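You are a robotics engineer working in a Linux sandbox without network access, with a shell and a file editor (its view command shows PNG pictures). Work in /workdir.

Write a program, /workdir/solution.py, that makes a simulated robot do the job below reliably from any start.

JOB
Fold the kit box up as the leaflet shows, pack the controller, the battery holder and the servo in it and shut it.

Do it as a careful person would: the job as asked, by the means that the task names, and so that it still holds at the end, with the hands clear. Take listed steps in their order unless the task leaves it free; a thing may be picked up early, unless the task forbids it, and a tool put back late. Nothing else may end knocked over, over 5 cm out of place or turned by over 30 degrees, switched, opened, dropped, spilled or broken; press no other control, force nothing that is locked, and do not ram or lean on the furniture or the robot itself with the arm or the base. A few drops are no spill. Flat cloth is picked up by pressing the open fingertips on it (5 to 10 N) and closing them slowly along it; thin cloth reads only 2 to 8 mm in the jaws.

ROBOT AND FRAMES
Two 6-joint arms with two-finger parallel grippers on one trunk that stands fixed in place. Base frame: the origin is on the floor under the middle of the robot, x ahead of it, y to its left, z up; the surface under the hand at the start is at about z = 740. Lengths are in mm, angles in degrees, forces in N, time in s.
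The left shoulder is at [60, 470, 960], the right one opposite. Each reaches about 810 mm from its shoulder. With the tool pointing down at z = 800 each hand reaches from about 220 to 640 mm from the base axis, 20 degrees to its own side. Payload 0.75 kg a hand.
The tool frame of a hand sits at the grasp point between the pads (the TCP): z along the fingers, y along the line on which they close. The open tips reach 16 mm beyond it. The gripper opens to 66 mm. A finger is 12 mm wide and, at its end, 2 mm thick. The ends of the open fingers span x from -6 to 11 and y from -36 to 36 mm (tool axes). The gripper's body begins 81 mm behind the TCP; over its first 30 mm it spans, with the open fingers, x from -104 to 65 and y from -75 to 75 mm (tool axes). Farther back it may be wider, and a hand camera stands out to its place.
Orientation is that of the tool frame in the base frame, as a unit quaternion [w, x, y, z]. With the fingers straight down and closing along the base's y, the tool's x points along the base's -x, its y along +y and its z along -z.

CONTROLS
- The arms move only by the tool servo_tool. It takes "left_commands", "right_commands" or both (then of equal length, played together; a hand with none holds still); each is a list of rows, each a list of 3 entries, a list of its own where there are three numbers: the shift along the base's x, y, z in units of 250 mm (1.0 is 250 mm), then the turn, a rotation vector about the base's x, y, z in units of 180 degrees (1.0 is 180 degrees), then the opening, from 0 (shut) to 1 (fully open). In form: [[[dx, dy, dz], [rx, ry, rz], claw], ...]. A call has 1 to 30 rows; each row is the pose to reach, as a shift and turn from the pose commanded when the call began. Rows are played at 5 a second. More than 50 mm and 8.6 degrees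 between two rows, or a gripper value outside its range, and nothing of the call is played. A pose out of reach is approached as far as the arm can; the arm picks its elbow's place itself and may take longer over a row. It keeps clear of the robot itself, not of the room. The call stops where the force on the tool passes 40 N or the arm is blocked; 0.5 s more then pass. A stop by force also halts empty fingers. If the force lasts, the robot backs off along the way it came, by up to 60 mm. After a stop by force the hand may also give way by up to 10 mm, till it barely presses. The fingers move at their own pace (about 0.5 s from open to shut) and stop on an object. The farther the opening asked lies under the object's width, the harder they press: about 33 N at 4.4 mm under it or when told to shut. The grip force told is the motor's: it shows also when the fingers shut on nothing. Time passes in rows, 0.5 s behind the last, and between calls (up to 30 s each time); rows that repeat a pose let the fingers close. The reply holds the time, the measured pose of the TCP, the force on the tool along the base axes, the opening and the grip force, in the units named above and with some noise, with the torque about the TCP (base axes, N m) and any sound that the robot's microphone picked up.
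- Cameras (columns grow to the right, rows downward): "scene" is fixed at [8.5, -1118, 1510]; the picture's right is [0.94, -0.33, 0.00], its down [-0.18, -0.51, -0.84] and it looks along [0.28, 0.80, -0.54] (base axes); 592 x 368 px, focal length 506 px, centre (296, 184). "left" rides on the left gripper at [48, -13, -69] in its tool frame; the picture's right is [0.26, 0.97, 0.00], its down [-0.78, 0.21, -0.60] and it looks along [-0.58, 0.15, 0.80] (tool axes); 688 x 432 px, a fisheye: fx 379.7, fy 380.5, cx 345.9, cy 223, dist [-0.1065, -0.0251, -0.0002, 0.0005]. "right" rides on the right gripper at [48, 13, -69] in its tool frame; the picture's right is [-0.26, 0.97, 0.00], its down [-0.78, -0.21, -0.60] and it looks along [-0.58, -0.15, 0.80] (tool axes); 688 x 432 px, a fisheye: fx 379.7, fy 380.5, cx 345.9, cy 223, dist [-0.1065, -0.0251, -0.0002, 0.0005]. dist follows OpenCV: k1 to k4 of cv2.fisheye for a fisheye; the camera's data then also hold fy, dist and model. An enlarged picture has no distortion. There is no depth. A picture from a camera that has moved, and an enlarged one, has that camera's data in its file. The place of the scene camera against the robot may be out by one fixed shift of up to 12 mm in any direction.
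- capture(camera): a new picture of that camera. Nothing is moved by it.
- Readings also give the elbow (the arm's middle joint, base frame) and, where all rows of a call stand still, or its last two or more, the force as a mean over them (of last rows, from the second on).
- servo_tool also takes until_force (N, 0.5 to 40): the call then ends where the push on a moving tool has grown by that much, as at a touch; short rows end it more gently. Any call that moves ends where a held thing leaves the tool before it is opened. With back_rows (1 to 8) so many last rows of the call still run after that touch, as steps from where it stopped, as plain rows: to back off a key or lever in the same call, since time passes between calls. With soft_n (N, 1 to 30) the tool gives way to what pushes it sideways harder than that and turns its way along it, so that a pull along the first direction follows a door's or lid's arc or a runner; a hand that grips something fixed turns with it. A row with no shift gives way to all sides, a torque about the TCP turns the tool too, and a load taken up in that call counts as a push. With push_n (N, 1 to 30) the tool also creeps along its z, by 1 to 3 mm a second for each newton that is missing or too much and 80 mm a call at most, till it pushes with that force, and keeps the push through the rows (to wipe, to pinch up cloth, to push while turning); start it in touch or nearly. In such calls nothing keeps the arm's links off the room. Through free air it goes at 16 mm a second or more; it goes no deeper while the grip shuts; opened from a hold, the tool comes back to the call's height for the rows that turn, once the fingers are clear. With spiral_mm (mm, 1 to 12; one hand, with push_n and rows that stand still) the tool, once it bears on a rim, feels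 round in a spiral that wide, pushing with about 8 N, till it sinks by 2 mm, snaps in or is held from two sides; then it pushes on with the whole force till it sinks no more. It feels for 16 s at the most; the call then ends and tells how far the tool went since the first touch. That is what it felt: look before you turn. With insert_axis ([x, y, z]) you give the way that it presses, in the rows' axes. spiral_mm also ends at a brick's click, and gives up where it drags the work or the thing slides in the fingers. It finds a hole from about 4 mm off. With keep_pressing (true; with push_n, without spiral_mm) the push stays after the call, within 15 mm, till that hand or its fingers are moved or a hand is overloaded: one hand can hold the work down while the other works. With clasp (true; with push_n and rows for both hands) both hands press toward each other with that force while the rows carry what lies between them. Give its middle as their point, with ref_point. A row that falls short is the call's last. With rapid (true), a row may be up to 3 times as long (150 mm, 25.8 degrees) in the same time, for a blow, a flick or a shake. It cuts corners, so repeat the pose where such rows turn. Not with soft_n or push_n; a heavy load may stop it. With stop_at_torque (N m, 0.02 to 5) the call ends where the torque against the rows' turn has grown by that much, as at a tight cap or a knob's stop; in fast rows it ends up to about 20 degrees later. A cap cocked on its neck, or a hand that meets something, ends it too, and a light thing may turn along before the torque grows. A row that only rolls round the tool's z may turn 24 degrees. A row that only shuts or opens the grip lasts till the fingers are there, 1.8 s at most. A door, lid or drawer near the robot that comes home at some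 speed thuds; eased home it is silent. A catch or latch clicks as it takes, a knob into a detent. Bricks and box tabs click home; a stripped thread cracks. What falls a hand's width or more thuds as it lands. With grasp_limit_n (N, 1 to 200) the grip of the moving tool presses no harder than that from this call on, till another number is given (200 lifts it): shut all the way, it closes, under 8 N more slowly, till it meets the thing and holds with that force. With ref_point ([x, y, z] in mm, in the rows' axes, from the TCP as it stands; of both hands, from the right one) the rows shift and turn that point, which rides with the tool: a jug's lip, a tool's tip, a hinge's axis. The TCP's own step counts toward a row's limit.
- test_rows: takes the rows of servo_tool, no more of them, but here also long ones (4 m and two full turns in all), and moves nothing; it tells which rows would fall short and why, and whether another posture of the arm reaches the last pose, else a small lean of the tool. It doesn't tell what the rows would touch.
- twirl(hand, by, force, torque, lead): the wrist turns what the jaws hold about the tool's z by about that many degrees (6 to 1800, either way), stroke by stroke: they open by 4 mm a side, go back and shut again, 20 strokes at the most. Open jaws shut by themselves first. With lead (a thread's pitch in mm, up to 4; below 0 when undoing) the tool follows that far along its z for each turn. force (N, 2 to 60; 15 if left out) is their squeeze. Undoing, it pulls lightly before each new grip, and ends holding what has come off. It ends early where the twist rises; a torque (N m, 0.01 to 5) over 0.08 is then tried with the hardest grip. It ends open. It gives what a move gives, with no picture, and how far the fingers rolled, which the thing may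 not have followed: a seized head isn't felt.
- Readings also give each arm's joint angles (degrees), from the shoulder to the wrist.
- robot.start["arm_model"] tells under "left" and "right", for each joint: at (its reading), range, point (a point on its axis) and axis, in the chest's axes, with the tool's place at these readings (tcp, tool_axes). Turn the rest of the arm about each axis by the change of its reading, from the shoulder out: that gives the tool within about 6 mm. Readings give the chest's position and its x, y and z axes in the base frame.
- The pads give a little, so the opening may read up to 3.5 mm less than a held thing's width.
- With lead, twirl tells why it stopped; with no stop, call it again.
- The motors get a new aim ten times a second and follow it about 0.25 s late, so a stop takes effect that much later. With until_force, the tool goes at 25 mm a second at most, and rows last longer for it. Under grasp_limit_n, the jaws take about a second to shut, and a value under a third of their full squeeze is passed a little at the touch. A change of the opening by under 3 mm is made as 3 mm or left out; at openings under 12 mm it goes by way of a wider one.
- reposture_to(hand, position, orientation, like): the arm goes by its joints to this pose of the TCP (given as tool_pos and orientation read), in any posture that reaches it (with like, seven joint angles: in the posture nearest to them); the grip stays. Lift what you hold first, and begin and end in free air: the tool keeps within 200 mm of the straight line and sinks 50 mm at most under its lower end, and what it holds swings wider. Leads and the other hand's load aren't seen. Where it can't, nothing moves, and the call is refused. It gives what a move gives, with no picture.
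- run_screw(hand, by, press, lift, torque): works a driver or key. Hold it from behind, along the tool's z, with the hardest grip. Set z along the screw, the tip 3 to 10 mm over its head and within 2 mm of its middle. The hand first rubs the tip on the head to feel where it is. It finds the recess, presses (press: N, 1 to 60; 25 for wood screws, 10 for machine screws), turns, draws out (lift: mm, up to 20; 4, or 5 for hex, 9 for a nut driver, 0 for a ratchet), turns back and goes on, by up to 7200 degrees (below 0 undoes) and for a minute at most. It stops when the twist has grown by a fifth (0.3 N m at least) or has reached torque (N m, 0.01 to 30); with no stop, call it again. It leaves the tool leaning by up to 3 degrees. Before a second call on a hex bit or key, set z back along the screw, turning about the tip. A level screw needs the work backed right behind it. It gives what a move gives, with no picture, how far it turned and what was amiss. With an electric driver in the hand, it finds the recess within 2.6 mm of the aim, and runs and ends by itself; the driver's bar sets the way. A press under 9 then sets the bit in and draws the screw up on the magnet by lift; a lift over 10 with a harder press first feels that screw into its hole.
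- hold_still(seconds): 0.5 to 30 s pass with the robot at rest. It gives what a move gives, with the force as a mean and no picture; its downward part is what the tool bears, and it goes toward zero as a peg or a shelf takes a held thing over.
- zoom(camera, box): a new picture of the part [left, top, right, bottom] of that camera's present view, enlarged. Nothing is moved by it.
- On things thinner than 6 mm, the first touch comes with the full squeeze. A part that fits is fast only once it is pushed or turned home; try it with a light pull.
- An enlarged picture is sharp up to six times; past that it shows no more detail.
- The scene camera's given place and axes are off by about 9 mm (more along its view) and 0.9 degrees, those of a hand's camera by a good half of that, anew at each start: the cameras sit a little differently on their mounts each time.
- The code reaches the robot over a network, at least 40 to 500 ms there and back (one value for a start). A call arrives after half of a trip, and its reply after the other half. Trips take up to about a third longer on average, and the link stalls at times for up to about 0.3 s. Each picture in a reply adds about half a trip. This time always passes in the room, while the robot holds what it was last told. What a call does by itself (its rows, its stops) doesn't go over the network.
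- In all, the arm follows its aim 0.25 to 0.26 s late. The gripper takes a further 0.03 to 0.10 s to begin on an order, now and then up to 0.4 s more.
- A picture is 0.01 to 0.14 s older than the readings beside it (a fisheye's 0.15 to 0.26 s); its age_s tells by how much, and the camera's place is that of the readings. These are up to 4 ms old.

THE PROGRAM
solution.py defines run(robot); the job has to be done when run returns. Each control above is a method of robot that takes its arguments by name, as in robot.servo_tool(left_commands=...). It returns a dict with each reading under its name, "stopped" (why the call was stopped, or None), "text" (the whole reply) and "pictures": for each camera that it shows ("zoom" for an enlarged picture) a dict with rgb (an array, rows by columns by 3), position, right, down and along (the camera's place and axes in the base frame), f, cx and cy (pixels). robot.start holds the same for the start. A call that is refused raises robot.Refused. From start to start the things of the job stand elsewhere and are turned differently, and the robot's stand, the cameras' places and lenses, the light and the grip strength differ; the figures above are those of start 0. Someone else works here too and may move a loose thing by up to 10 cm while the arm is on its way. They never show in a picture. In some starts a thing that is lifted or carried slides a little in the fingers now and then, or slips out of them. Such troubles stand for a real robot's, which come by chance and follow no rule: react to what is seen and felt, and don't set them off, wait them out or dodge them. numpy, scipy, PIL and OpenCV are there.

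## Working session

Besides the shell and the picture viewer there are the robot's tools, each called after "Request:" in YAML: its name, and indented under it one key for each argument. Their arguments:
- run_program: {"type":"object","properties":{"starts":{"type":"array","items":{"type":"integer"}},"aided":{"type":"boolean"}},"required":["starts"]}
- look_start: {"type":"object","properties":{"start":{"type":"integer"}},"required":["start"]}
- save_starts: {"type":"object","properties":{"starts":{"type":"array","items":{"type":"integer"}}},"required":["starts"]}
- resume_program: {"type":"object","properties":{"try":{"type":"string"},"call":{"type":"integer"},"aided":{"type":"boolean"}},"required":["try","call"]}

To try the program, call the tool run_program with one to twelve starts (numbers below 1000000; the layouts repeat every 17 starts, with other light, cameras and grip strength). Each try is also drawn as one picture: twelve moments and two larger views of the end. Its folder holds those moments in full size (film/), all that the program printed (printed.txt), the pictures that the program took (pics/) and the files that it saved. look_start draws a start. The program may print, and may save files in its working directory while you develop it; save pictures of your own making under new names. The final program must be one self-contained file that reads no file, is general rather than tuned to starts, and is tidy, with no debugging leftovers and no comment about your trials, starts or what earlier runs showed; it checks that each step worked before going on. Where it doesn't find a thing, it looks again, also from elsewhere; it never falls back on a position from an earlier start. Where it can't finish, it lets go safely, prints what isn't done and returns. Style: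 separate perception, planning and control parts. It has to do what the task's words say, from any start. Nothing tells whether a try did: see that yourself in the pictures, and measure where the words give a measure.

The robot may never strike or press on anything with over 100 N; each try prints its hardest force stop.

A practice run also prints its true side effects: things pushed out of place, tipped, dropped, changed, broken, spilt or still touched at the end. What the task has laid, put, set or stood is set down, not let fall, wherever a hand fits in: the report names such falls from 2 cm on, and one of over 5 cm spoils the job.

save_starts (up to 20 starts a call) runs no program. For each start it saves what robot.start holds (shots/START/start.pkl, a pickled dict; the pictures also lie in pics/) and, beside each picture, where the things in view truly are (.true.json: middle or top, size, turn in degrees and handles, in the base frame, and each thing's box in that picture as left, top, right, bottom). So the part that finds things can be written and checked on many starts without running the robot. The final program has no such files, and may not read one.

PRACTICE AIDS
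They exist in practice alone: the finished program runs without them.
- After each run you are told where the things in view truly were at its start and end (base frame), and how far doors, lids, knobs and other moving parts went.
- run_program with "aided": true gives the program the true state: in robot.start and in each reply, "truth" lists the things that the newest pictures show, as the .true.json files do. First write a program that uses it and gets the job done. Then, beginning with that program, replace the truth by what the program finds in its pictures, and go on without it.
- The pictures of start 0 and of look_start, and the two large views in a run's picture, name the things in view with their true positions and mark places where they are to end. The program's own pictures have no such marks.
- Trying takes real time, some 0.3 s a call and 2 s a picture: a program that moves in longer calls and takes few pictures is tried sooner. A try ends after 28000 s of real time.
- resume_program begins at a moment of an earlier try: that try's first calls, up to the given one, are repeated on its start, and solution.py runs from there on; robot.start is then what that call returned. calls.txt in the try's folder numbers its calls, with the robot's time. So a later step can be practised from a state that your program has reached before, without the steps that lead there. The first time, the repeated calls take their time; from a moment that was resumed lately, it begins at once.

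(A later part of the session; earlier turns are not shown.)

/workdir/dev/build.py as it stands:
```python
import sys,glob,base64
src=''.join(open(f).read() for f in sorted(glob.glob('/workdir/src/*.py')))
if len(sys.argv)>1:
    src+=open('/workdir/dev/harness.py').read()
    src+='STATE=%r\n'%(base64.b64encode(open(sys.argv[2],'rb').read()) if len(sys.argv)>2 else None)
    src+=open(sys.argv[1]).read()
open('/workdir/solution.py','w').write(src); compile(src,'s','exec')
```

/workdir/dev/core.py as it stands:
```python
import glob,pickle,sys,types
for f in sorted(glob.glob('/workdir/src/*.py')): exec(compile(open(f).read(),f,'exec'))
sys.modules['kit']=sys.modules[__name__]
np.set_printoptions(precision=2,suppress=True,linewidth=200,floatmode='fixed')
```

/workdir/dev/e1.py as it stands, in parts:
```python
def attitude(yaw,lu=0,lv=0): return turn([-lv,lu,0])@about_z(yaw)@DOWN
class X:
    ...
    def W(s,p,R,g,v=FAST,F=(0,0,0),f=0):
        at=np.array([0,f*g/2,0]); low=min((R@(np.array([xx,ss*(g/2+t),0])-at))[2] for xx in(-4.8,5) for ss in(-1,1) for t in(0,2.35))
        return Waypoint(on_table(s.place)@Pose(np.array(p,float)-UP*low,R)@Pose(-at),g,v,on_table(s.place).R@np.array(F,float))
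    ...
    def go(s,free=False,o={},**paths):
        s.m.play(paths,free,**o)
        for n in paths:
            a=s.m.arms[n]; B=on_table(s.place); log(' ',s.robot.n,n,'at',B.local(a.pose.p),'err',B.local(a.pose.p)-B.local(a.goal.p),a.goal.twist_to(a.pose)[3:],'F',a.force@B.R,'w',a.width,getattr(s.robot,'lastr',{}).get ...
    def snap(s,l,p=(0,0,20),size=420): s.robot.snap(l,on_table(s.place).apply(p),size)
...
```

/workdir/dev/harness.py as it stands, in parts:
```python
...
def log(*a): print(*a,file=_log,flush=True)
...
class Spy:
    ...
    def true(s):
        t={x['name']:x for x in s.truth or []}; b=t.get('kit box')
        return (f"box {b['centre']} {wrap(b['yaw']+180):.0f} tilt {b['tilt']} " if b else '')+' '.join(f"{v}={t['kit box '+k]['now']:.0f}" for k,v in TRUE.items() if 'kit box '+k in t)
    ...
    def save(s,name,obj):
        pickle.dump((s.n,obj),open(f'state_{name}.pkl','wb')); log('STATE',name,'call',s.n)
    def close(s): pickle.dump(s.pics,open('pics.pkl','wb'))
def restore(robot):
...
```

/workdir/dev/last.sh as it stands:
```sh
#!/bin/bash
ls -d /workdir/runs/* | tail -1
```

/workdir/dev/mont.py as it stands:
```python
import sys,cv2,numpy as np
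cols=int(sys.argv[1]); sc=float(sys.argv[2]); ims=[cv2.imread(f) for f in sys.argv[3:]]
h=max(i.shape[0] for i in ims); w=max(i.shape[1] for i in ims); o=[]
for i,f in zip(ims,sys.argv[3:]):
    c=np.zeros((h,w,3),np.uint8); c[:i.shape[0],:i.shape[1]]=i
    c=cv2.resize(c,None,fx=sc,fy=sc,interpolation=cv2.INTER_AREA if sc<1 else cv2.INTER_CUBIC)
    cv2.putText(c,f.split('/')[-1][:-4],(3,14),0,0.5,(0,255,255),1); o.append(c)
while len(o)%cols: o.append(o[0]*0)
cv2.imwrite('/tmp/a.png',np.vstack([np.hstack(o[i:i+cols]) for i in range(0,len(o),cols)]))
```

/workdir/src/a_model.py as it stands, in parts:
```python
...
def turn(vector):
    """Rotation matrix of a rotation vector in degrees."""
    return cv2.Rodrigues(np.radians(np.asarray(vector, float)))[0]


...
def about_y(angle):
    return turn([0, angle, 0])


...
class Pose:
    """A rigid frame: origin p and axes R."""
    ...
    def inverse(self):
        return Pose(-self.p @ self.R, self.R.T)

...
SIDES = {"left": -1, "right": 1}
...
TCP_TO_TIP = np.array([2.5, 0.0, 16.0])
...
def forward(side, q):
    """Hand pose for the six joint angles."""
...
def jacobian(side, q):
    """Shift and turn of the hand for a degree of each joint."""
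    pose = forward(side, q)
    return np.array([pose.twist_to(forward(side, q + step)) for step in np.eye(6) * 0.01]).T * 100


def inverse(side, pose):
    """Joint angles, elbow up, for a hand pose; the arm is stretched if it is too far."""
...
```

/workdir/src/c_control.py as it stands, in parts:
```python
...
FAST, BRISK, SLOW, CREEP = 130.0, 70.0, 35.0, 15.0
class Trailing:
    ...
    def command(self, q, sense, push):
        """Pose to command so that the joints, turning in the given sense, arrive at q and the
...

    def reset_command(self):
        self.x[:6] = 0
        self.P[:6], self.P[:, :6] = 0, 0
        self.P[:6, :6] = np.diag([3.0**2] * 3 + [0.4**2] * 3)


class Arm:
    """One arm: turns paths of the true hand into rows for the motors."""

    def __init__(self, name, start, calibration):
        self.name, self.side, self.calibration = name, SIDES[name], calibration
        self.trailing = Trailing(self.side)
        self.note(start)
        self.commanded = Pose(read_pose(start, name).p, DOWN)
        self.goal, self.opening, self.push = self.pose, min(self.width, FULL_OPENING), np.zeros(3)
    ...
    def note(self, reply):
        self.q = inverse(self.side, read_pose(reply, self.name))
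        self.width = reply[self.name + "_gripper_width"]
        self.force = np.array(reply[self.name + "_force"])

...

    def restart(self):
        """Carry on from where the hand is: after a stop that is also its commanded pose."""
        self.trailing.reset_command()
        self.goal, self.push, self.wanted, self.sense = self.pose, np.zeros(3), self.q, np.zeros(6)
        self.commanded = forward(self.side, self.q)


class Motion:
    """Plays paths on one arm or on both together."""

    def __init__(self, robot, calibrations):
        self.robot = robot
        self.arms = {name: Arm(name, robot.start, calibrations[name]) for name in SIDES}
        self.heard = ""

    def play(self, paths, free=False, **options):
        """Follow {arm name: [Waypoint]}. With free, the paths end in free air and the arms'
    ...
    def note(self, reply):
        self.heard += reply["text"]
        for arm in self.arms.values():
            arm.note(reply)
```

Request:
resume_program:
  try: "011_start14"
  call: 14
  aided: true

```text
start 14: the program ran to its end; ended at 45 s after 16 calls; force stops 2, the hardest at 40 N; side effects: none; picture: runs/014_start14/film.png
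truly, at the start (base frame, mm): kit box middle [388.0, -5.0, 741.0], turned 162.0 degrees; controller middle [630.0, 164.0, 750.0], turned 20.0 degrees; kit box inside top [388.0, -7.0, 743.0], turned 162.0 degrees; battery holder middle [434.0, 233.0, 750.0], turned -120.0 degrees; servo middle [321.0, 323.0, 750.0], turned 115.0 degrees; kit box back wall middle [354.0, -112.0, 741.0], turned to -0.0 degrees (shut 90.0, open 0.0); kit box right side middle [277.0, 31.0, 741.0], turned to 0.0 degrees (shut 90.0, open 0.0); kit box right back ear middle [243.0, -76.0, 741.0], turned to 0.0 degrees (shut 90.0, open 0.0); kit box front wall middle [422.0, 102.0, 741.0], turned to -0.0 degrees (shut 90.0, open 0.0); kit box left side middle [500.0, -41.0, 741.0], turned to 0.0 degrees (shut 90.0, open 0.0); kit box left back ear middle [466.0, -147.0, 741.0], turned to 0.0 degrees (shut 90.0, open 0.0); kit box right front ear middle [311.0, 138.0, 741.0], turned to -0.0 degrees (shut 90.0, open 0.0); kit box wall top middle [431.0, 130.0, 741.0], turned to -0.0 degrees (shut 90.0, open 0.0); kit box lid middle [321.0, -214.0, 741.0], turned to 0.0 degrees (shut 90.0, open 0.0); kit box inner wall middle [440.0, 157.0, 741.0], turned to -0.0 degrees (shut 90.0, open 0.0); kit box left front ear middle [534.0, 67.0, 741.0], turned to -0.0 degrees (shut 90.0, open 0.0)
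truly, at the end (base frame, mm): kit box middle [388.0, -5.0, 741.0], turned 162.0 degrees; controller middle [630.0, 164.0, 750.0], turned 20.0 degrees; kit box inside top [388.0, -7.0, 743.0], turned 162.0 degrees; battery holder middle [434.0, 233.0, 750.0], turned -120.0 degrees; servo middle [321.0, 323.0, 750.0], turned 115.0 degrees; kit box right side middle [277.0, 31.0, 742.0], turned to 1.3 degrees (shut 90.0, open 0.0); kit box inner wall middle [440.0, 156.0, 742.0], turned to -0.0 degrees (shut 90.0, open 0.0); kit box wall top middle [432.0, 129.0, 742.0], turned to -0.0 degrees (shut 90.0, open 0.0); kit box right back ear middle [243.0, -76.0, 742.0], turned to 0.1 degrees (shut 90.0, open 0.0); kit box front wall middle [423.0, 102.0, 742.0], turned to 0.2 degrees (shut 90.0, open 0.0); kit box right front ear middle [312.0, 138.0, 742.0], turned to 0.0 degrees (shut 90.0, open 0.0); kit box back wall middle [354.0, -112.0, 742.0], turned to 0.0 degrees (shut 90.0, open 0.0); kit box left front ear middle [534.0, 66.0, 742.0], turned to 0.1 degrees (shut 90.0, open 0.0); kit box right lid wing middle [218.0, -184.0, 742.0], turned to 0.0 degrees (shut 90.0, open 0.0); kit box left side middle [500.0, -41.0, 742.0], turned to 0.1 degrees (shut 90.0, open 0.0); kit box lid middle [321.0, -214.0, 742.0], turned to -0.1 degrees (shut 90.0, open 0.0)
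truly, parts that move: kit box back wall turns from 90 (shut) to 0 (open) degrees: -0 at the start, -0 to 0.1 on the way, 0 at the end; kit box right side turns from 90 (shut) to 0 (open) degrees: 0 at the start, 0 to 1.3 on the way, 1.3 at the end; kit box right back ear turns from 90 (shut) to 0 (open) degrees: 0 at the start, 0 to 0.1 on the way, 0.1 at the end; kit box front wall turns from 90 (shut) to 0 (open) degrees: -0 at the start, -0 to 0.2 on the way, 0.2 at the end; kit box left side turns from 90 (shut) to 0 (open) degrees: 0 at the start, -0.1 to 0.1 on the way, 0.1 at the end; kit box left back ear turns from 90 (shut) to 0 (open) degrees: 0 at the start, 0 to 0.2 on the way, 0.2 at the end; kit box right front ear turns from 90 (shut) to 0 (open) degrees: -0 at the start, -0 to -0 on the way, 0 at the end; kit box wall top turns from 90 (shut) to 0 (open) degrees: -0 at the start, -0 to -0 on the way, -0 at the end
```

```bash
cd /workdir && d=$(sh dev/last.sh); cat $d/log.txt; python3 dev/mont.py 4 0.45 $d/s*_*.png
```

```text
  15 right at [111.1 -23.8  15.7] err [-0.9 -3.8 -2.6] [-0.2  0.2 -0.1] F [-5.  -6.7  5.6] w 66.0 0.1
  !! 16 stopped in row 4 (right hand): the force on the tool passed its limit at 40 N (t []
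  16 right at [111.4 -24.3   4. ] err [0. 0. 0.] [0. 0. 0.] F [-3.3 -5.2  3.6] w 65.4 0.0
[17] s1 down: box [388.0, -5.0, 742.0] -18 tilt 0 ns=0 fs=-0 nfe=0 ffe=0 fbe=0 front=-0 top=-0 inner=-0 back=-0 lid=0 fw=0
  18 right at [113.5 -24.2   3.7] err [ 1.5 -4.2  0.9] [-0.4  0.1 -0. ] F [-4. -9. 16.] w 59.5 6.1
[19] s2 squeeze: box [387.0, -5.0, 741.0] -18 tilt 0 ns=-0 fs=0 nfe=0 ffe=0 fbe=0 front=-0 top=-0 inner=-0 back=0 lid=-0 fw=0
  20 right at [104.1 -24.5  15. ] err [-4.4 -4.5 -4.5] [-0.7  0.5  0.2] F [ 0.8  6.6 -0.2] w 39.8 0.0
[21] s3 roll: box [387.0, -5.0, 741.0] -18 tilt 0 ns=-0 fs=0 nfe=0 ffe=0 fbe=0 front=0 top=-0 inner=-0 back=0 lid=-0 fw=0
  22 right at [116.8 -18.1  68.1] err [ 4.3  1.9 10.3] [ 0.3 -1.2  0.1] F [-10.8 -16.2  -0.1] w 65.8 0.1
[23] s4 off: box [386.0, -5.0, 741.0] -18 tilt 0 ns=-0 fs=0 nfe=0 ffe=0 fbe=0 front=0 top=-0 inner=-0 back=0 fw=0
  24 right at [-108.3  -16.6   32.5] err [ 3.6  3.4 14.2] [ 0.7 -1.6  0.1] F [0.6 3.4 5.2] w 65.8 0.1
  25 right at [-112.   -20.7    4.1] err [-0.  -0.7  1.3] [ 0.  -0.   0.1] F [-0.4 -1.  24.5] w 65.8 0.1
[26] s5 down: box [386.0, -5.0, 741.0] -18 tilt 0 ns=0 fs=0 nfe=0 ffe=0 nbe=0 front=0 top=-0 inner=-0 back=0 lid=-0 nw=0
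  !! 27 stopped in row 5 (right hand): the force on the tool passed its limit at 40 N (t []
  27 right at [-111.9  -19.7    6.3] err [0. 0. 0.] [0. 0. 0.] F [1.2 5.6 0.4] w 56.4 0.4
[28] s6 roll: box [388.0, -5.0, 741.0] -18 tilt 0 ns=1 fs=0 nfe=0 ffe=0 nbe=0 front=0 top=-0 inner=-0 back=0 lid=-0 nw=0
  29 right at [-112.3  -16.9   63.5] err [0.2 3.1 5.6] [ 0.9  0.  -0.6] F [ 4.5 19.  -5. ] w 66.0 0.1
[30] s7 off: box [388.0, -5.0, 741.0] -18 tilt 0 ns=1 fs=0 nfe=0 ffe=0 nbe=0 front=0 top=-0 inner=-0 back=0 lid=-0 nw=0
```

View /tmp/a.png

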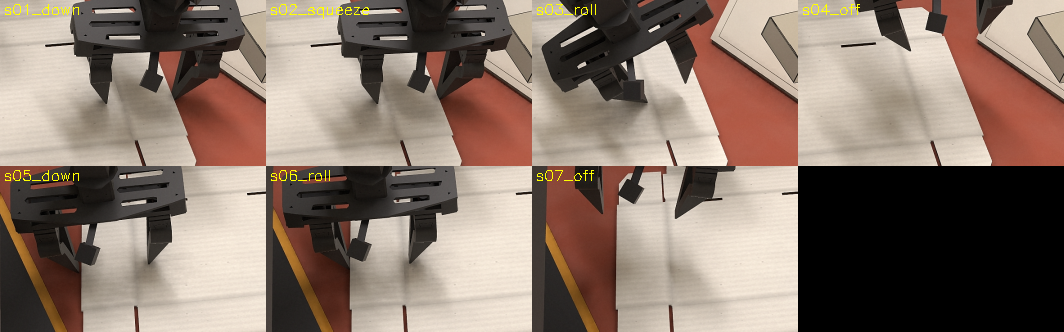

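```bash
cd /workdir && sed -n 15,20p runs/014_start14/calls.txt | cut -c1-600; cat runs/014_start14/printed.txt | head; cat dev/id1.py; ls dev runs/010_start14; grep -n "def grav" -A14 dev/cal2.py
```

```text
15 26.3 s servo_tool
16 28.1 s servo_tool
17 28.2 s zoom
18 29.4 s servo_tool
19 29.6 s zoom
20 31.8 s servo_tool
from core import *
from cal2 import grav,frames
for st in(14,31):
  D=pickle.load(open(f'/workdir/runs/010_start{st}/id.pkl','rb'))
  for n,s in SIDES.items():
    E=[d for d in D if d['n']==n]; Fr=[d for d in E if d['tag']!='touch']
    for d in E: d['g']=grav(n,d['q'])
    def pred(x,d):
        g=d['g']; return inverse(s,Pose(d['cmd'][0]+x[:3],d['cmd'][1]))-d['sense']*(x[3:9]+np.r_[0,x[9]*(g[1]-10),x[10]*(g[2]-4.3),0,0,0])+np.r_[0,x[11:15],0]*g+x[15:21]
    r=least_squares(lambda x:np.r_[np.ravel([pred(x,d)-d['q'] for d in Fr]),x[:15]*.02,x[15:]*2],np.zeros(21)); x=r.x; R=r.fun[:-21].reshape(-1,6); fast=np.array([d['tag']=='fast' for d in Fr])
    print(st,n,x[:3],x[3:9],x[9:11],x[11:15],x[15:]); print('   res',R[fast].std(0),R[~fast].std(0),'tip err',np.std([forward(s,d['q']).p-forward(s,d['wanted']).p for d in Fr[12:]],0), 'fast lag',np.mean(R[fast]*[d['sense'] for d in Fr if d['tag']=='fast'],0))
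    if st==14 and n=='right':
      for d in E:
        if d['tag']=='touch':
            A,P,t,_=frames(n,d['q']); tau=np.cross(A,forward(s,d['q']).p-P)@d['F']/1000; d0=dict(d,sense=0*d['sense'])
            print((forward(s,d['q']).p-[350,-150,740]).round(1),d['F'].round(0).astype(int),(d['q']-pred(x,d0))[:5],tau[:5].round(1),d['sense'][:5].astype(int))
dev:
build.py
cal1.py
cal2.py
cal3.py
cal4.py
cal5.py
core.py
e1.py
exp.py
fing1.py
fing2.py
geo.py
harness.py
id1.py
last.sh
lib0.py
mont.py
ortho0.py
ortho4.png
plat.py
top1.py
vis0.py

runs/010_start14:
calls.txt
film
film.png
id.pkl
log.txt
pics
pics.pkl
printed.txt
solution.py
8:def grav(h,q):
9-    A,P,t,R=frames(h,q); ms=[(1,.8,(P[1]+P[2]*2)/3),(2,.8,P[2]+(P[3]-P[2])*.35),(3,.32,P[2]+(P[3]-P[2])*.85),(4,.4,P[3]+R[:,2]*45),(5,.7,P[3]+R@[-15,0,110])]
10-    return np.array([sum(A[j]@np.cross((c-P[j])/1000,[0,0,-9.81*m]) for k,m,c in ms if k>=j) for j in range(6)])
11-if __name__=='__main__':
12-  for st in (14,10):
13-    L=pickle.load(open(f'/tmp/cal{st}.pkl','rb'))
14-    for h in('right','left'):
15-        E=[e for e in L['log'] if e['h']==h and e['res']<.4]
16-        D=[]
17-        for e in E:
18-            r=e['r']; tp=np.array(r[h+'_tool_pos']); TR=quatR(r[h+'_orientation']); p,R=campose(e['pic'])
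19-            q=np.delete(r[h+'_joint angles'],2); e['fkerr']=np.r_[fk(h,q)[0]-tp,Rot.from_matrix(fk(h,q)[1]@TR.T).as_rotvec(degrees=True)]
20-            D.append((ik(h,tp,TR),TR.T@(p-tp),TR.T@R,p+e['x'][:3],Rot.from_rotvec(e['x'][3:],degrees=True).as_matrix()@R,grav(h,q)))
21-        print(st,h,len(E),'fk',np.mean([e['fkerr'] for e in E],0),np.std([e['fkerr'] for e in E],0),'cam',np.mean([d[1] for d in D],0),np.std([d[1] for d in D],0))
22-        for name,n in(('off',12),('+flex',17),('+play',20),('+base',25)):
```

```bash
cd /workdir && cat >> dev/harness.py <<'E'
REC=[]
_note=Motion.note
def _rec(s,reply):
    _note(s,reply)
    for n,a in s.arms.items(): REC.append(dict(call=s.robot.n,t=reply['t'],n=n,cmd=(a.commanded.p,a.commanded.R),wanted=a.wanted,sense=a.sense,push=a.push,q=a.q,F=np.array(reply[n+'_force']),T=np.array(reply[n+'_ft_torque']),stop=reply['stopped'],text=reply['text']))
Motion.note=_rec
E
sed -i "s/def close(s): pickle.dump(s.pics,open('pics.pkl','wb'))/def close(s): pickle.dump(s.pics,open('pics.pkl','wb')); pickle.dump(REC,open('rec.pkl','wb'))/" dev/harness.py
cat dev/e1.py > dev/exp.py; cat >> dev/exp.py <<'E'
def exp(x,W,robot):
    rng=np.random.default_rng(0)
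    box=x.place; x.place=np.array([350,-40,0.])
    for i in range(10):
        C={n:(np.array([rng.uniform(-90,130),-s*rng.uniform(110,250),rng.uniform(60,130)]),attitude(s*rng.uniform(0,110),rng.uniform(-10,20),-s*rng.uniform(10,35))) for n,s in SIDES.items()}
        x.m.play({n:[W(*C[n],66)] for n in SIDES},True)
        for k in range(4):
            x.m.play({n:[W(C[n][0]+rng.uniform(-18,18,3),turn(rng.uniform(-4,4,3))@C[n][1],66,SLOW)] for n in SIDES},True)
        if i%3==0: x.m.note(robot.hold_still(seconds=3))
    log('contact from',robot.n)
    x.place=box; R=attitude(60,-10,-25)
    x.go(True,left=[W((0,170,110),attitude(-90,0,10),66)],right=[W((0,-100,30),R,0)])
    for k in range(2):
        x.go(right=[W((0,-100,3),R,0,SLOW)]); x.go(right=[W((0,-100,3),R,0,SLOW,(0,0,-8))]); x.go(right=[W((0,-100,3),R,0,SLOW,(0,0,-16))])
        x.go(right=[W((0,-100,3),R,0,SLOW,(0,0,-f)) for f in range(18,44,2)]); log(robot.lastr['text']); x.m.note(robot.hold_still(seconds=1))
        x.go(True,right=[W((0,-100,30),R,0,SLOW)],left=[W((0,170+20*k,130),attitude(-90,0,10),66,SLOW)])
E
python3 dev/build.py dev/exp.py
```

```text
(no output)
```

Request:
run_program:
  starts: [14,48]
  aided: true

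```text
start 14: the program ran to its end; ended at 141 s after 69 calls; force stops 0; side effects: none; picture: runs/015_start14/film.png
truly, at the start (base frame, mm): kit box middle [388.0, -5.0, 741.0], turned 162.0 degrees; controller middle [630.0, 164.0, 750.0], turned 20.0 degrees; kit box inside top [388.0, -7.0, 743.0], turned 162.0 degrees; battery holder middle [434.0, 233.0, 750.0], turned -120.0 degrees; servo middle [321.0, 323.0, 750.0], turned 115.0 degrees; kit box back wall middle [354.0, -112.0, 741.0], turned to -0.0 degrees (shut 90.0, open 0.0); kit box right side middle [277.0, 31.0, 741.0], turned to 0.0 degrees (shut 90.0, open 0.0); kit box right back ear middle [243.0, -76.0, 741.0], turned to 0.0 degrees (shut 90.0, open 0.0); kit box front wall middle [422.0, 102.0, 741.0], turned to -0.0 degrees (shut 90.0, open 0.0); kit box left side middle [500.0, -41.0, 741.0], turned to 0.0 degrees (shut 90.0, open 0.0); kit box left back ear middle [466.0, -147.0, 741.0], turned to 0.0 degrees (shut 90.0, open 0.0); kit box right front ear middle [311.0, 138.0, 741.0], turned to -0.0 degrees (shut 90.0, open 0.0); kit box wall top middle [431.0, 130.0, 741.0], turned to -0.0 degrees (shut 90.0, open 0.0); kit box lid middle [321.0, -214.0, 741.0], turned to 0.0 degrees (shut 90.0, open 0.0); kit box inner wall middle [440.0, 157.0, 741.0], turned to -0.0 degrees (shut 90.0, open 0.0); kit box left front ear middle [534.0, 67.0, 741.0], turned to -0.0 degrees (shut 90.0, open 0.0)
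truly, at the end (base frame, mm): kit box middle [388.0, -5.0, 741.0], turned 162.0 degrees; controller middle [630.0, 164.0, 750.0], turned 20.0 degrees; kit box inside top [388.0, -7.0, 743.0], turned 162.0 degrees; battery holder middle [434.0, 233.0, 750.0], turned -120.0 degrees; servo middle [321.0, 323.0, 750.0], turned 115.0 degrees; kit box back wall middle [354.0, -112.0, 741.0], turned to -0.0 degrees (shut 90.0, open 0.0); kit box right back ear middle [243.0, -76.0, 741.0], turned to 0.0 degrees (shut 90.0, open 0.0); kit box lid middle [321.0, -214.0, 741.0], turned to 0.0 degrees (shut 90.0, open 0.0); kit box inner wall middle [440.0, 157.0, 741.0], turned to -0.0 degrees (shut 90.0, open 0.0); kit box left back ear middle [466.0, -147.0, 741.0], turned to 0.0 degrees (shut 90.0, open 0.0); kit box wall top middle [431.0, 130.0, 741.0], turned to -0.0 degrees (shut 90.0, open 0.0); kit box front wall middle [422.0, 102.0, 741.0], turned to -0.0 degrees (shut 90.0, open 0.0); kit box right side middle [277.0, 31.0, 741.0], turned to 0.0 degrees (shut 90.0, open 0.0); kit box left side middle [500.0, -41.0, 741.0], turned to 0.0 degrees (shut 90.0, open 0.0); kit box right lid wing middle [219.0, -184.0, 741.0], turned to 0.0 degrees (shut 90.0, open 0.0); kit box left lid wing middle [422.0, -249.0, 741.0], turned to 0.0 degrees (shut 90.0, open 0.0)
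truly, parts that move: kit box back wall turns from 90 (shut) to 0 (open) degrees: -0 at the start, -0 to -0 on the way, -0 at the end; kit box right side turns from 90 (shut) to 0 (open) degrees: 0 at the start, 0 to 0 on the way, 0 at the end; kit box right back ear turns from 90 (shut) to 0 (open) degrees: 0 at the start, 0 to 0 on the way, 0 at the end; kit box front wall turns from 90 (shut) to 0 (open) degrees: -0 at the start, -0 to -0 on the way, -0 at the end; kit box left side turns from 90 (shut) to 0 (open) degrees: 0 at the start, 0 to 0 on the way, 0 at the end; kit box left back ear turns from 90 (shut) to 0 (open) degrees: 0 at the start, 0 to 0 on the way, 0 at the end; kit box right front ear turns from 90 (shut) to 0 (open) degrees: -0 at the start, -0 to -0 on the way, -0 at the end; kit box wall top turns from 90 (shut) to 0 (open) degrees: -0 at the start, -0 to -0 on the way, -0 at the end

start 48: the program ran to its end; ended at 144 s after 69 calls; force stops 0; side effects: none; picture: runs/015_start48/film.png
truly, at the start (base frame, mm): kit box middle [388.0, -5.0, 741.0], turned 162.0 degrees; controller middle [630.0, 164.0, 750.0], turned 20.0 degrees; kit box inside top [388.0, -6.0, 743.0], turned 162.0 degrees; battery holder middle [433.0, 233.0, 750.0], turned -120.0 degrees; servo middle [321.0, 323.0, 750.0], turned 115.0 degrees; kit box right back ear middle [243.0, -76.0, 741.0], turned to 0.0 degrees (shut 90.0, open 0.0); kit box back wall middle [354.0, -112.0, 741.0], turned to -0.0 degrees (shut 90.0, open 0.0); kit box right side middle [277.0, 31.0, 741.0], turned to 0.0 degrees (shut 90.0, open 0.0); kit box right lid wing middle [219.0, -184.0, 741.0], turned to 0.0 degrees (shut 90.0, open 0.0); kit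 box lid middle [321.0, -214.0, 741.0], turned to 0.0 degrees (shut 90.0, open 0.0); kit box right front ear middle [311.0, 138.0, 741.0], turned to -0.0 degrees (shut 90.0, open 0.0); kit box inner wall middle [440.0, 157.0, 741.0], turned to -0.0 degrees (shut 90.0, open 0.0); kit box wall top middle [431.0, 130.0, 741.0], turned to -0.0 degrees (shut 90.0, open 0.0); kit box left back ear middle [466.0, -147.0, 741.0], turned to 0.0 degrees (shut 90.0, open 0.0); kit box front wall middle [422.0, 102.0, 741.0], turned to -0.0 degrees (shut 90.0, open 0.0); kit box left side middle [500.0, -40.0, 741.0], turned to 0.0 degrees (shut 90.0, open 0.0)
truly, at the end (base frame, mm): kit box middle [388.0, -5.0, 741.0], turned 162.0 degrees; controller middle [630.0, 164.0, 750.0], turned 20.0 degrees; kit box inside top [388.0, -6.0, 743.0], turned 162.0 degrees; battery holder middle [433.0, 233.0, 750.0], turned -120.0 degrees; servo middle [321.0, 323.0, 750.0], turned 115.0 degrees; kit box back wall middle [354.0, -112.0, 741.0], turned to -0.0 degrees (shut 90.0, open 0.0); kit box right back ear middle [243.0, -76.0, 741.0], turned to 0.0 degrees (shut 90.0, open 0.0); kit box lid middle [321.0, -214.0, 741.0], turned to 0.0 degrees (shut 90.0, open 0.0); kit box inner wall middle [440.0, 157.0, 741.0], turned to -0.0 degrees (shut 90.0, open 0.0); kit box left back ear middle [466.0, -147.0, 741.0], turned to 0.0 degrees (shut 90.0, open 0.0); kit box wall top middle [431.0, 130.0, 741.0], turned to -0.0 degrees (shut 90.0, open 0.0); kit box front wall middle [422.0, 102.0, 741.0], turned to -0.0 degrees (shut 90.0, open 0.0); kit box right side middle [277.0, 31.0, 741.0], turned to 0.0 degrees (shut 90.0, open 0.0); kit box left side middle [500.0, -40.0, 741.0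], turned to 0.0 degrees (shut 90.0, open 0.0); kit box right lid wing middle [219.0, -184.0, 741.0], turned to 0.0 degrees (shut 90.0, open 0.0); kit box left lid wing middle [422.0, -249.0, 741.0], turned to 0.0 degrees (shut 90.0, open 0.0)
truly, parts that move: kit box right back ear turns from 90 (shut) to 0 (open) degrees: 0 at the start, 0 to 0 on the way, 0 at the end; kit box back wall turns from 90 (shut) to 0 (open) degrees: -0 at the start, -0 to -0 on the way, -0 at the end; kit box right side turns from 90 (shut) to 0 (open) degrees: 0 at the start, 0 to 0 on the way, 0 at the end; kit box right lid wing turns from 90 (shut) to 0 (open) degrees: 0 at the start, 0 to 0 on the way, 0 at the end; kit box lid turns from 90 (shut) to 0 (open) degrees: 0 at the start, 0 to 0 on the way, 0 at the end; kit box right front ear turns from 90 (shut) to 0 (open) degrees: -0 at the start, -0 to -0 on the way, -0 at the end; kit box inner wall turns from 90 (shut) to 0 (open) degrees: -0 at the start, -0 to -0 on the way, -0 at the end; kit box wall top turns from 90 (shut) to 0 (open) degrees: -0 at the start, -0 to -0 on the way, -0 at the end
```

```bash
cd /workdir && cat runs/015_start14/log.txt | head -40; cat > dev/id2.py <<'E'
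from core import *
import sys
np.set_printoptions(precision=2,suppress=True,linewidth=200)
def tau(s,d):
    P=forward(s,d['q']); J=jacobian(s,d['q']); T=d['T']*1000+np.cross(-P.R@TCP_TO_TIP,d['F'])
    return -(d['F']@J[:3]*57.296+T@J[3:])/1000
if __name__=='__main__':
 for run in sys.argv[1:]:
  D=pickle.load(open(run+'/rec.pkl','rb'))
  for n,s in SIDES.items():
    E=[d for d in D if d['n']==n]; k=[i for i,d in enumerate(E) if d['stop']][0]
    for d in E: d['tau']=tau(s,d)
    Fr=E[:k]
    def res(x,d): return inverse(s,Pose(d['cmd'][0]+x[:3],d['cmd'][1]))-d['q']-x[3:9]*d['tau']-x[9:15]
    r=least_squares(lambda x:np.r_[np.ravel([res(x,d) for d in Fr]),x[:3]*.02,x[9:]*1],np.zeros(15)); x=r.x; R=r.fun[:-9].reshape(-1,6)
    print(run,n,'shift',x[:3],'Kp',57.3/x[3:9],'bias',x[9:],'\n  res',R.std(0))
    T=np.array([d['tau'] for d in Fr[:-4]]); S=np.array([d['sense'] for d in Fr[:-4]]); A=[np.linalg.lstsq(np.c_[S[:,j],np.ones(len(S))],T[:,j],rcond=None) for j in range(6)]
    print('  fric',np.array([a[0][0] for a in A]),'bias',np.array([a[0][1] for a in A]),'sd',np.sqrt([a[1][0]/len(S) for a in A]))
    Q=np.array([inverse(s,Pose(d['cmd'][0]+x[:3],d['cmd'][1]))-d['q'] for d in Fr[:-4]]); A=[np.linalg.lstsq(np.c_[S[:,j],np.ones(len(S))],Q[:,j],rcond=None) for j in range(6)]
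    print('  play',np.array([a[0][0] for a in A]),'bias',np.array([a[0][1] for a in A]),'sd',np.sqrt([a[1][0]/len(S) for a in A]))
E
cd dev && python3 id2.py ../runs/015_start*
```

```text
[386.7  -5.9 -17.1]
STATE setup call 14
contact from 68
  69 left at [ -0.2 169.4 110.5] err [-0.2 -0.6 -0.4] [-0.  -0.1 -0.1] F [19.3 -8.1 -2.1] w 66.0 0.0
  69 right at [ -0.3 -99.6  32. ] err [-0.3  0.4 -0.4] [ 0.2  0.1 -0.2] F [ -3.4 -11.8   6.1] w 0.0 25.1
Traceback (most recent call last):
  File "solution.py", line 675, in run
    try: exp(x,x.W,x.robot)
         ~~~^^^^^^^^^^^^^^^
  File "solution.py", line 691, in exp
    x.go(right=[W((0,-100,3),R,0,SLOW)]); x.go(right=[W((0,-100,3),R,0,SLOW,(0,0,-8))]); x.go(right=[W((0,-100,3),R,0,SLOW,(0,0,-16))])
    ~~~~^^^^^^^^^^^^^^^^^^^^^^^^^^^^^^^^
  File "solution.py", line 657, in go
    s.m.play(paths,free,**o)
    ~~~~~~~~^^^^^^^^^^^^^^^^
  File "solution.py", line 579, in play
    raise Failed(f"the {name} arm cannot reach")
kit.Failed: the right arm cannot reach
Traceback (most recent call last):
  File "/workdir/dev/id2.py", line 11, in <module>
    E=[d for d in D if d['n']==n]; k=[i for i,d in enumerate(E) if d['stop']][0]
                                     ~~~~~~~~~~~~~~~~~~~~~~~~~~~~~~~~~~~~~~~~^^^
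IndexError: list index out of range
```

```bash
cd /workdir/dev && sed -i "s/k=\[i for i,d in enumerate(E) if d\['stop'\]\]\[0\]/k=([i for i,d in enumerate(E) if d['stop']]+[len(E)])[0]/" id2.py && python3 id2.py ../runs/015_start*
```

```text
../runs/015_start14 left shift [3.53 1.91 5.72] Kp [ 1837.18  -647.44   593.37 -1361.63 -1254.22    42.32] bias [-0.31 -1.10 -0.77 -0.30  0.36  0.00] 
  res [0.20 1.05 0.31 0.25 0.39 0.33]
  fric [ 0.35 -0.05  4.40 -0.14 -1.96  0.01] bias [ 0.11 -0.67 -0.35  0.01  0.31  0.01] sd [1.01 1.47 1.40 0.36 2.15 0.04]
  play [0.16 1.03 0.47 0.15 0.20 0.23] bias [-0.32 -0.98 -0.80 -0.33  0.34  0.05] sd [0.12 0.23 0.28 0.21 0.37 0.25]
../runs/015_start14 right shift [ 3.64 -1.96 11.93] Kp [1891.55  663.94  471.23 -550.24 -766.20  -53.44] bias [-0.35 -0.69 -0.59 -0.55 -0.01  0.16] 
  res [0.21 0.97 0.34 0.34 0.53 0.43]
  fric [ 0.10  0.16  4.10 -0.12 -1.01 -0.00] bias [-0.10 -0.55 -0.09  0.08 -0.05  0.00] sd [0.98 1.14 1.32 0.47 2.18 0.05]
  play [0.17 0.94 0.54 0.12 0.37 0.26] bias [-0.32 -0.82 -0.62 -0.57 -0.00  0.16] sd [0.14 0.28 0.32 0.31 0.43 0.34]
../runs/015_start48 left shift [2.74 0.16 5.26] Kp [ 1387.69  -507.17   577.60  -881.44 -1206.71    33.66] bias [-0.16 -1.22 -0.61 -0.13  0.20  0.01] 
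  res [0.16 1.04 0.27 0.22 0.36 0.30]
  fric [ 0.34 -0.07  4.45 -0.19 -1.89  0.00] bias [ 0.16 -0.62 -0.30  0.04  0.34  0.01] sd [0.98 1.47 1.47 0.37 2.27 0.04]
  play [0.14 1.02 0.47 0.13 0.22 0.19] bias [-0.16 -1.08 -0.64 -0.16  0.19  0.05] sd [0.09 0.22 0.26 0.18 0.31 0.25]
../runs/015_start48 right shift [ 4.63 -0.69  8.57] Kp [1727.60  427.62  433.18 -528.84 -586.09  -64.24] bias [-0.34 -0.45 -0.83 -0.40  0.06  0.17] 
  res [0.20 0.95 0.28 0.33 0.45 0.38]
  fric [ 0.08  0.25  4.17 -0.12 -1.05 -0.00] bias [-0.13 -0.64 -0.30  0.12 -0.15  0.01] sd [0.98 1.25 1.07 0.52 2.14 0.05]
  play [0.18 0.94 0.59 0.21 0.38 0.25] bias [-0.32 -0.61 -0.89 -0.42  0.09  0.16] sd [0.10 0.25 0.26 0.26 0.35 0.29]
```

```bash
cd /workdir/dev && cat > id3.py <<'E'
from core import *
import sys
np.set_printoptions(precision=2,suppress=True,linewidth=200)
def Jtcp(s,q):
    P=forward(s,q); J=jacobian(s,q); Jw=J[3:]; Jv=(J[:3]*57.296+np.cross(Jw.T,-P.R@TCP_TO_TIP).T)/1000; return Jv,Jw
def maps(s,q):
    Jv,Jw=Jtcp(s,q); J=np.vstack([Jv,Jw]); m={'pos':np.linalg.pinv(Jv.T),'full':np.linalg.inv(J.T)[:3]}
    for l in(.02,.05,.1): m['damp%g'%l]=(np.linalg.inv(J@J.T+l*l*np.eye(6))@J)[:3]
    return m
if __name__=='__main__':
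 for run in sys.argv[1:]:
  D=pickle.load(open(run+'/rec.pkl','rb'))
  for n,s in SIDES.items():
    E=[d for d in D if d['n']==n]; F=np.ravel([d['F'] for d in E]); print(run,n,'T sd',np.std([d['T'] for d in E],0),'F sd',F.std())
    for k in maps(s,E[0]['q']):
        A=np.vstack([np.c_[-maps(s,d['q'])[k]*d['sense'],np.eye(3)] for d in E]); x=np.linalg.lstsq(A,F,rcond=None)[0]; print('  ',k,x,(A@x-F).std().round(2),np.median(abs(A@x-F)).round(2))
E
python3 id3.py ../runs/015_start*
```

```text
../runs/015_start14 left T sd [0.17 0.27 0.13] F sd 10.02180593307902
   pos [     0.53      1.66      5.64      2.10     -0.56 -38024.88      0.28     -0.14     -1.19] 4.15 3.11
   full [ 0.24  2.54  1.51  0.23  0.36  0.04  0.85 -0.70 -1.60] 1.89 0.97
   damp0.02 [ 0.26  2.59  1.58  0.22  0.39  0.02  0.77 -0.66 -1.59] 1.76 0.99
   damp0.05 [ 0.30  2.80  1.89  0.17  0.52 -0.01  0.50 -0.51 -1.56] 1.62 0.8
   damp0.1 [ 0.36  3.26  2.79  0.08  0.76 -0.02  0.15 -0.34 -1.49] 2.25 0.97
../runs/015_start14 right T sd [0.15 0.34 0.16] F sd 8.196572420573384
   pos [     0.01      1.48      4.67      0.38     -0.03 112869.63      0.37      0.61     -1.52] 3.49 2.55
   full [ 0.29  2.40  1.82  0.10  0.38  0.04  0.83  0.44 -1.50] 1.29 0.71
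   damp0.02 [ 0.29  2.42  1.84  0.10  0.39  0.05  0.82  0.44 -1.50] 1.29 0.69
   damp0.05 [ 0.30  2.52  1.99  0.10  0.43  0.06  0.78  0.41 -1.53] 1.3 0.69
   damp0.1 [ 0.33  2.85  2.48  0.12  0.57  0.10  0.66  0.34 -1.59] 1.4 0.7
../runs/015_start48 left T sd [0.17 0.26 0.12] F sd 10.016994070478475
   pos [    0.46     1.82     5.96     1.80     0.00 34767.42     0.41    -0.01    -1.07] 4.08 2.93
   full [ 0.13  2.45  1.55  0.00  0.10  0.29  1.11 -0.65 -1.57] 2.85 1.19
   damp0.02 [ 0.15  2.51  1.63 -0.01  0.15  0.26  1.03 -0.61 -1.55] 2.6 1.13
   damp0.05 [ 0.22  2.74  1.96 -0.09  0.31  0.18  0.75 -0.48 -1.51] 1.98 0.86
   damp0.1 [ 0.31  3.22  2.88 -0.26  0.58  0.14  0.41 -0.32 -1.41] 2.12 1.0
../runs/015_start48 right T sd [0.14 0.36 0.16] F sd 8.22138198535448
   pos [     0.07      1.44      4.79      0.71     -0.07 147187.73     -0.06      0.32     -1.63] 3.3 2.28
   full [ 0.34  2.31  1.90  0.11  0.37 -0.03  0.40  0.12 -1.57] 1.3 0.77
   damp0.02 [ 0.34  2.33  1.93  0.11  0.38 -0.02  0.39  0.11 -1.58] 1.3 0.76
   damp0.05 [ 0.35  2.42  2.08  0.11  0.42 -0.02  0.35  0.09 -1.61] 1.32 0.71
   damp0.1 [ 0.39  2.74  2.59  0.14  0.55  0.00  0.23  0.02 -1.67] 1.42 0.68
```

```bash
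cd /workdir && cat dev/top1.py; cat dev/core.py; python3 - <<'E'
import json,glob
for s in range(17):
    T={}
    for f in glob.glob(f'shots/{s}/pics/*.true.json'):
        d=json.load(open(f))
        for t in (d if isinstance(d,list) else d.get('things',d)): T[t['name']]=t
    print(s,' | '.join(f"{k[:4]} {T[k]['centre'][0]:.0f},{T[k]['centre'][1]:.0f},{(T[k]['yaw']+(360 if k=='kit box' else 180))%360-180:.0f}" for k in T if not k.startswith('kit box ')))
E
```

```text
from vis0 import *
o=[]
Y,X=np.meshgrid(np.arange(800,-700,-4.),np.arange(900,50,-4.)); P=np.stack([X,Y,0*X+741],-1)
for s in range(17):
    st=pickle.load(open(f'/workdir/shots/{s}/start.pkl','rb')); out=np.zeros(P.shape,np.uint8)
    for c in('left','right','scene'):
        pic=st['pictures'][c]; p,R=campose(pic); q=project(pic,(P-p)@R).astype('f'); im=cv2.remap(pic['rgb'][...,::-1],q[...,0],q[...,1],cv2.INTER_LINEAR); m=im.max(2)>(95 if c=='scene' else 60); out[m]=im[m]
    for x in(200,350,500): cv2.line(out,(0,(900-x)//4),(400,(900-x)//4),(0,255,0),1)
    cv2.line(out,(200,0),(200,300),(0,255,0),1); cv2.putText(out,str(s),(3,15),0,.6,(0,255,255),2); o.append(out)
o+=[o[0]*0]*3
cv2.imwrite('/tmp/a.png',np.vstack([np.hstack(o[i:i+4]) for i in range(0,20,4)]))
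import glob,pickle,sys,types
for f in sorted(glob.glob('/workdir/src/*.py')): exec(compile(open(f).read(),f,'exec'))
sys.modules['kit']=sys.modules[__name__]
np.set_printoptions(precision=2,suppress=True,linewidth=200,floatmode='fixed')
0 kit  347,-101,34 | cont 559,183,-108 | batt 430,149,51 | serv 293,199,78
1 kit  337,-179,-25 | cont 532,182,60 | batt 333,274,-169 | serv 388,103,131
2 kit  347,2,-31 | cont 461,247,-81 | batt 335,374,77 | serv 294,249,-82
3 kit  393,-185,-27 | cont 292,254,-154 | batt 555,142,69 | serv 345,71,154
4 kit  364,-172,34 | cont 549,128,94 | batt 304,231,-88 | serv 428,54,-2
5 kit  400,-238,-29 | cont 506,-9,-158 | batt 338,175,-144 | serv 453,95,-124
6 kit  341,-151,-19 | cont 565,149,47 | batt 375,138,76 | serv 282,304,141
7 kit  351,-104,-23 | cont 344,179,138 | batt 517,268,-95 | serv 356,290,-73
8 kit  362,-173,-33 | cont 447,92,21 | batt 294,80,-84 | serv 460,180,-112
9 kit  403,-67,-31 | cont 574,138,-57 | batt 306,254,123 | serv 540,282,123
10 kit  354,13,-17 | cont 519,284,-27 | batt 499,377,14 | serv 282,243,-48
11 kit  368,-283,-22 | cont 323,152,-121 | batt 471,68,7 | serv 306,-27,-60
12 kit  299,-87,-5 | cont 420,188,-179 | batt 296,191,136 | serv 334,306,135
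13 kit  450,-150,8 | cont 568,126,-56 | batt 332,142,161 | serv 419,123,102
14 kit  388,-5,-18 | cont 630,164,20 | batt 434,233,-120 | serv 321,323,115
15 kit  326,-215,28 | cont 482,69,-122 | batt 319,242,-173 | serv 372,62,-17 | leaf 685,-209,-79
16 kit  343,-264,-18 | cont 502,-17,-128 | batt 334,173,164 | serv 388,7,-43
```

```bash
cd /workdir/dev && python3 top1.py
```

```text
(no output)
```

View /tmp/a.png

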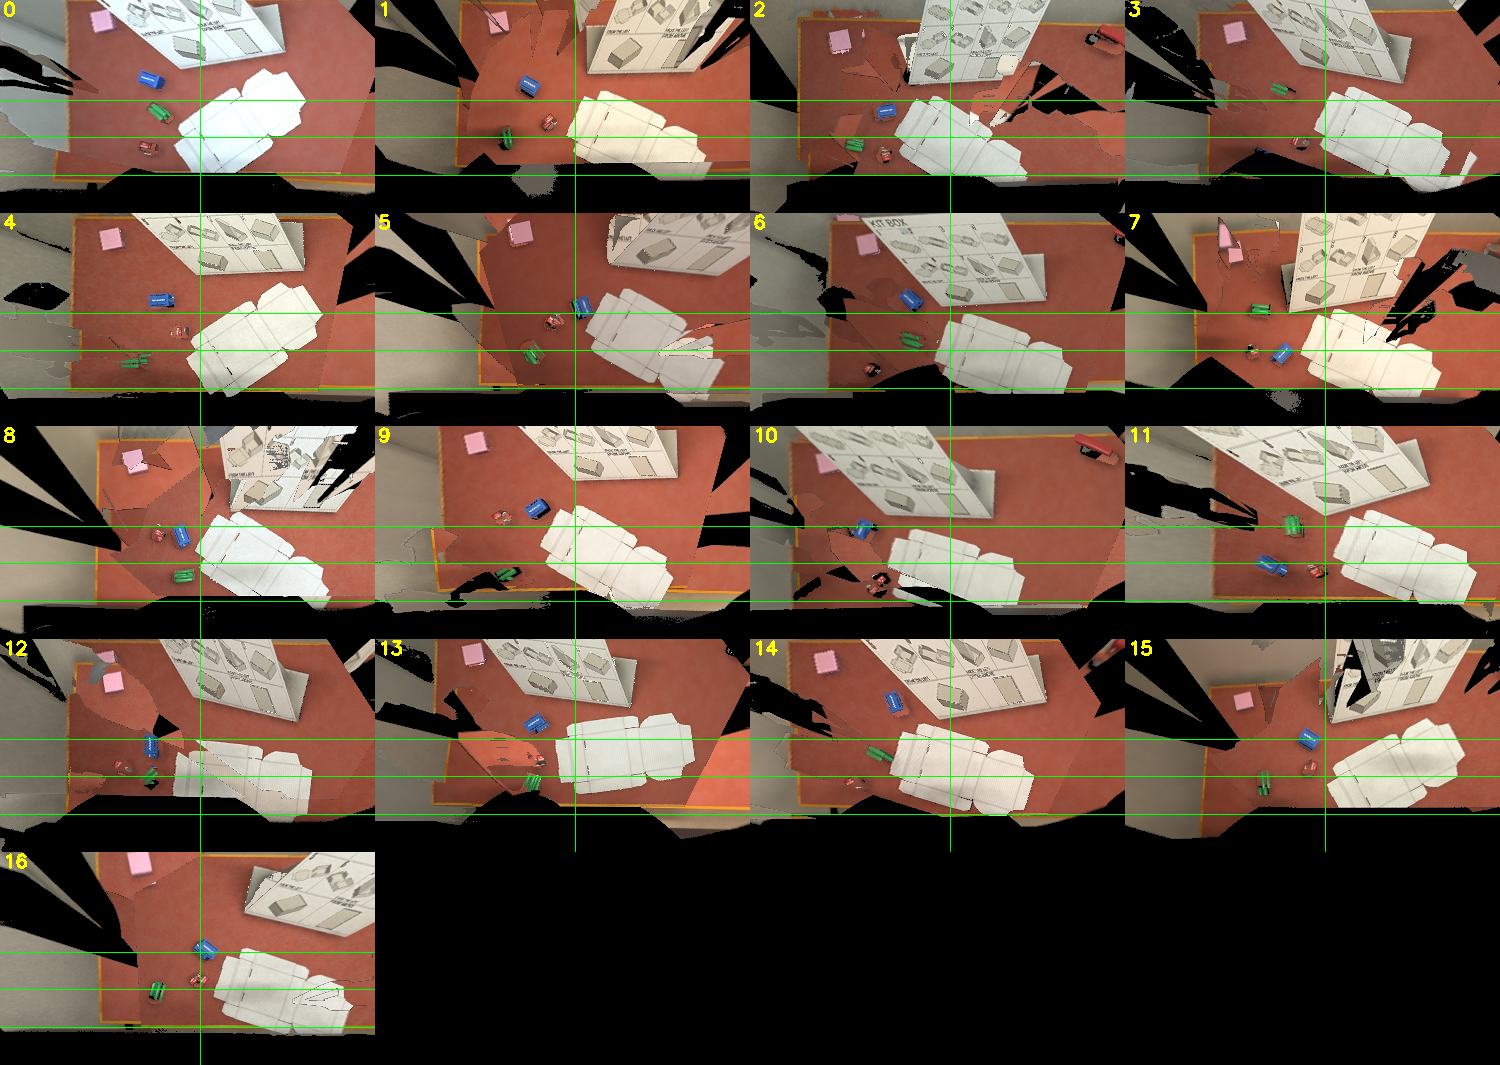

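```bash
cd /workdir && python3 - <<'E'
s=open('src/c_control.py').read()
a=s.index("    def reset_command(self):"); b=s.index("class Arm:")
s=s[:a]+'''    def doubt_command(self):
        self.P[:6, :6] += np.diag([3.0] * 3 + [0.4] * 3) ** 2


'''+s[b:]
a=s.index("    def restart(self):"); b=s.index("class Motion:")
s=s[:a]+'''    def restart(self):
        """Carry on from where the hand is: a stop leaves a command that holds it there."""
        self.trailing.doubt_command()
        self.goal, self.push, self.wanted, self.sense = self.pose, np.zeros(3), self.q, np.zeros(6)
        self.commanded = self.trailing.command(self.q, self.sense, self.push)


'''+s[b:]
open('src/c_control.py','w').write(s)
E
cat dev/e1.py > dev/exp.py; cat >> dev/exp.py <<'E'
def exp(x,W,robot):
    s=1
    def P(u,z,roll,g,F=0,v=SLOW,o=None): 
        w=W((s*u,-40,z),about_y(s*roll)@attitude(90,0,0),g,v,(0,0,-F),f=s); return w if o is None else w._replace(opening=o)
    sn=lambda l:x.snap(l,(s*100,-20,20),260)
    N=7
    x.go(True,right=[P(82,40,2.5,64,0,FAST),P(82,15,2.5,64)],left=[W((0,250,130),attitude(-90,0,10),66)])
    x.go(right=[P(82,1,2.5,64),P(82,0,2.5,64,N)]); sn('down')
    x.go(right=[P(85,0,2.5,57,N)]*2+[P(u,2.5,r,g,N,50) for r,g,u in((-1,57,85),(-7,53.9,88),(-15,50.8,90),(-22,47.7,91.5))]); sn('roll')
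    x.go(right=[P(91.5,2.5,-32,49,N,50,47.7)]); sn('roll')
    x.go(right=[P(91.5,2.5,-42,49,N,50,47.7)]); sn('roll')
    x.go(right=[P(91.5,2.5,-22,49,N,50,47.7),P(91,2.5,-20,55,N,50),P(91,2.5,0,55,N,50)]); sn('back')
    for g in(46,42,38): x.go(right=[P(91,2.5,0,g,N,50)]*2); sn('close')
    x.go(right=[P(91,2.5,-35,38,N,50)]); sn('roll')
    for g in(30,20,10,0): x.go(right=[P(91,2.5,-35+(38-g)*.4,g,N,50)]); sn('close')
    robot.save('held',x)
    x.go(right=[P(89,4,-5,3,0,50,0),P(80,8,0,25,0,50),P(80,70,0,25,0,50)]); sn('off')
E
python3 dev/build.py dev/exp.py
```

```text
(no output)
```

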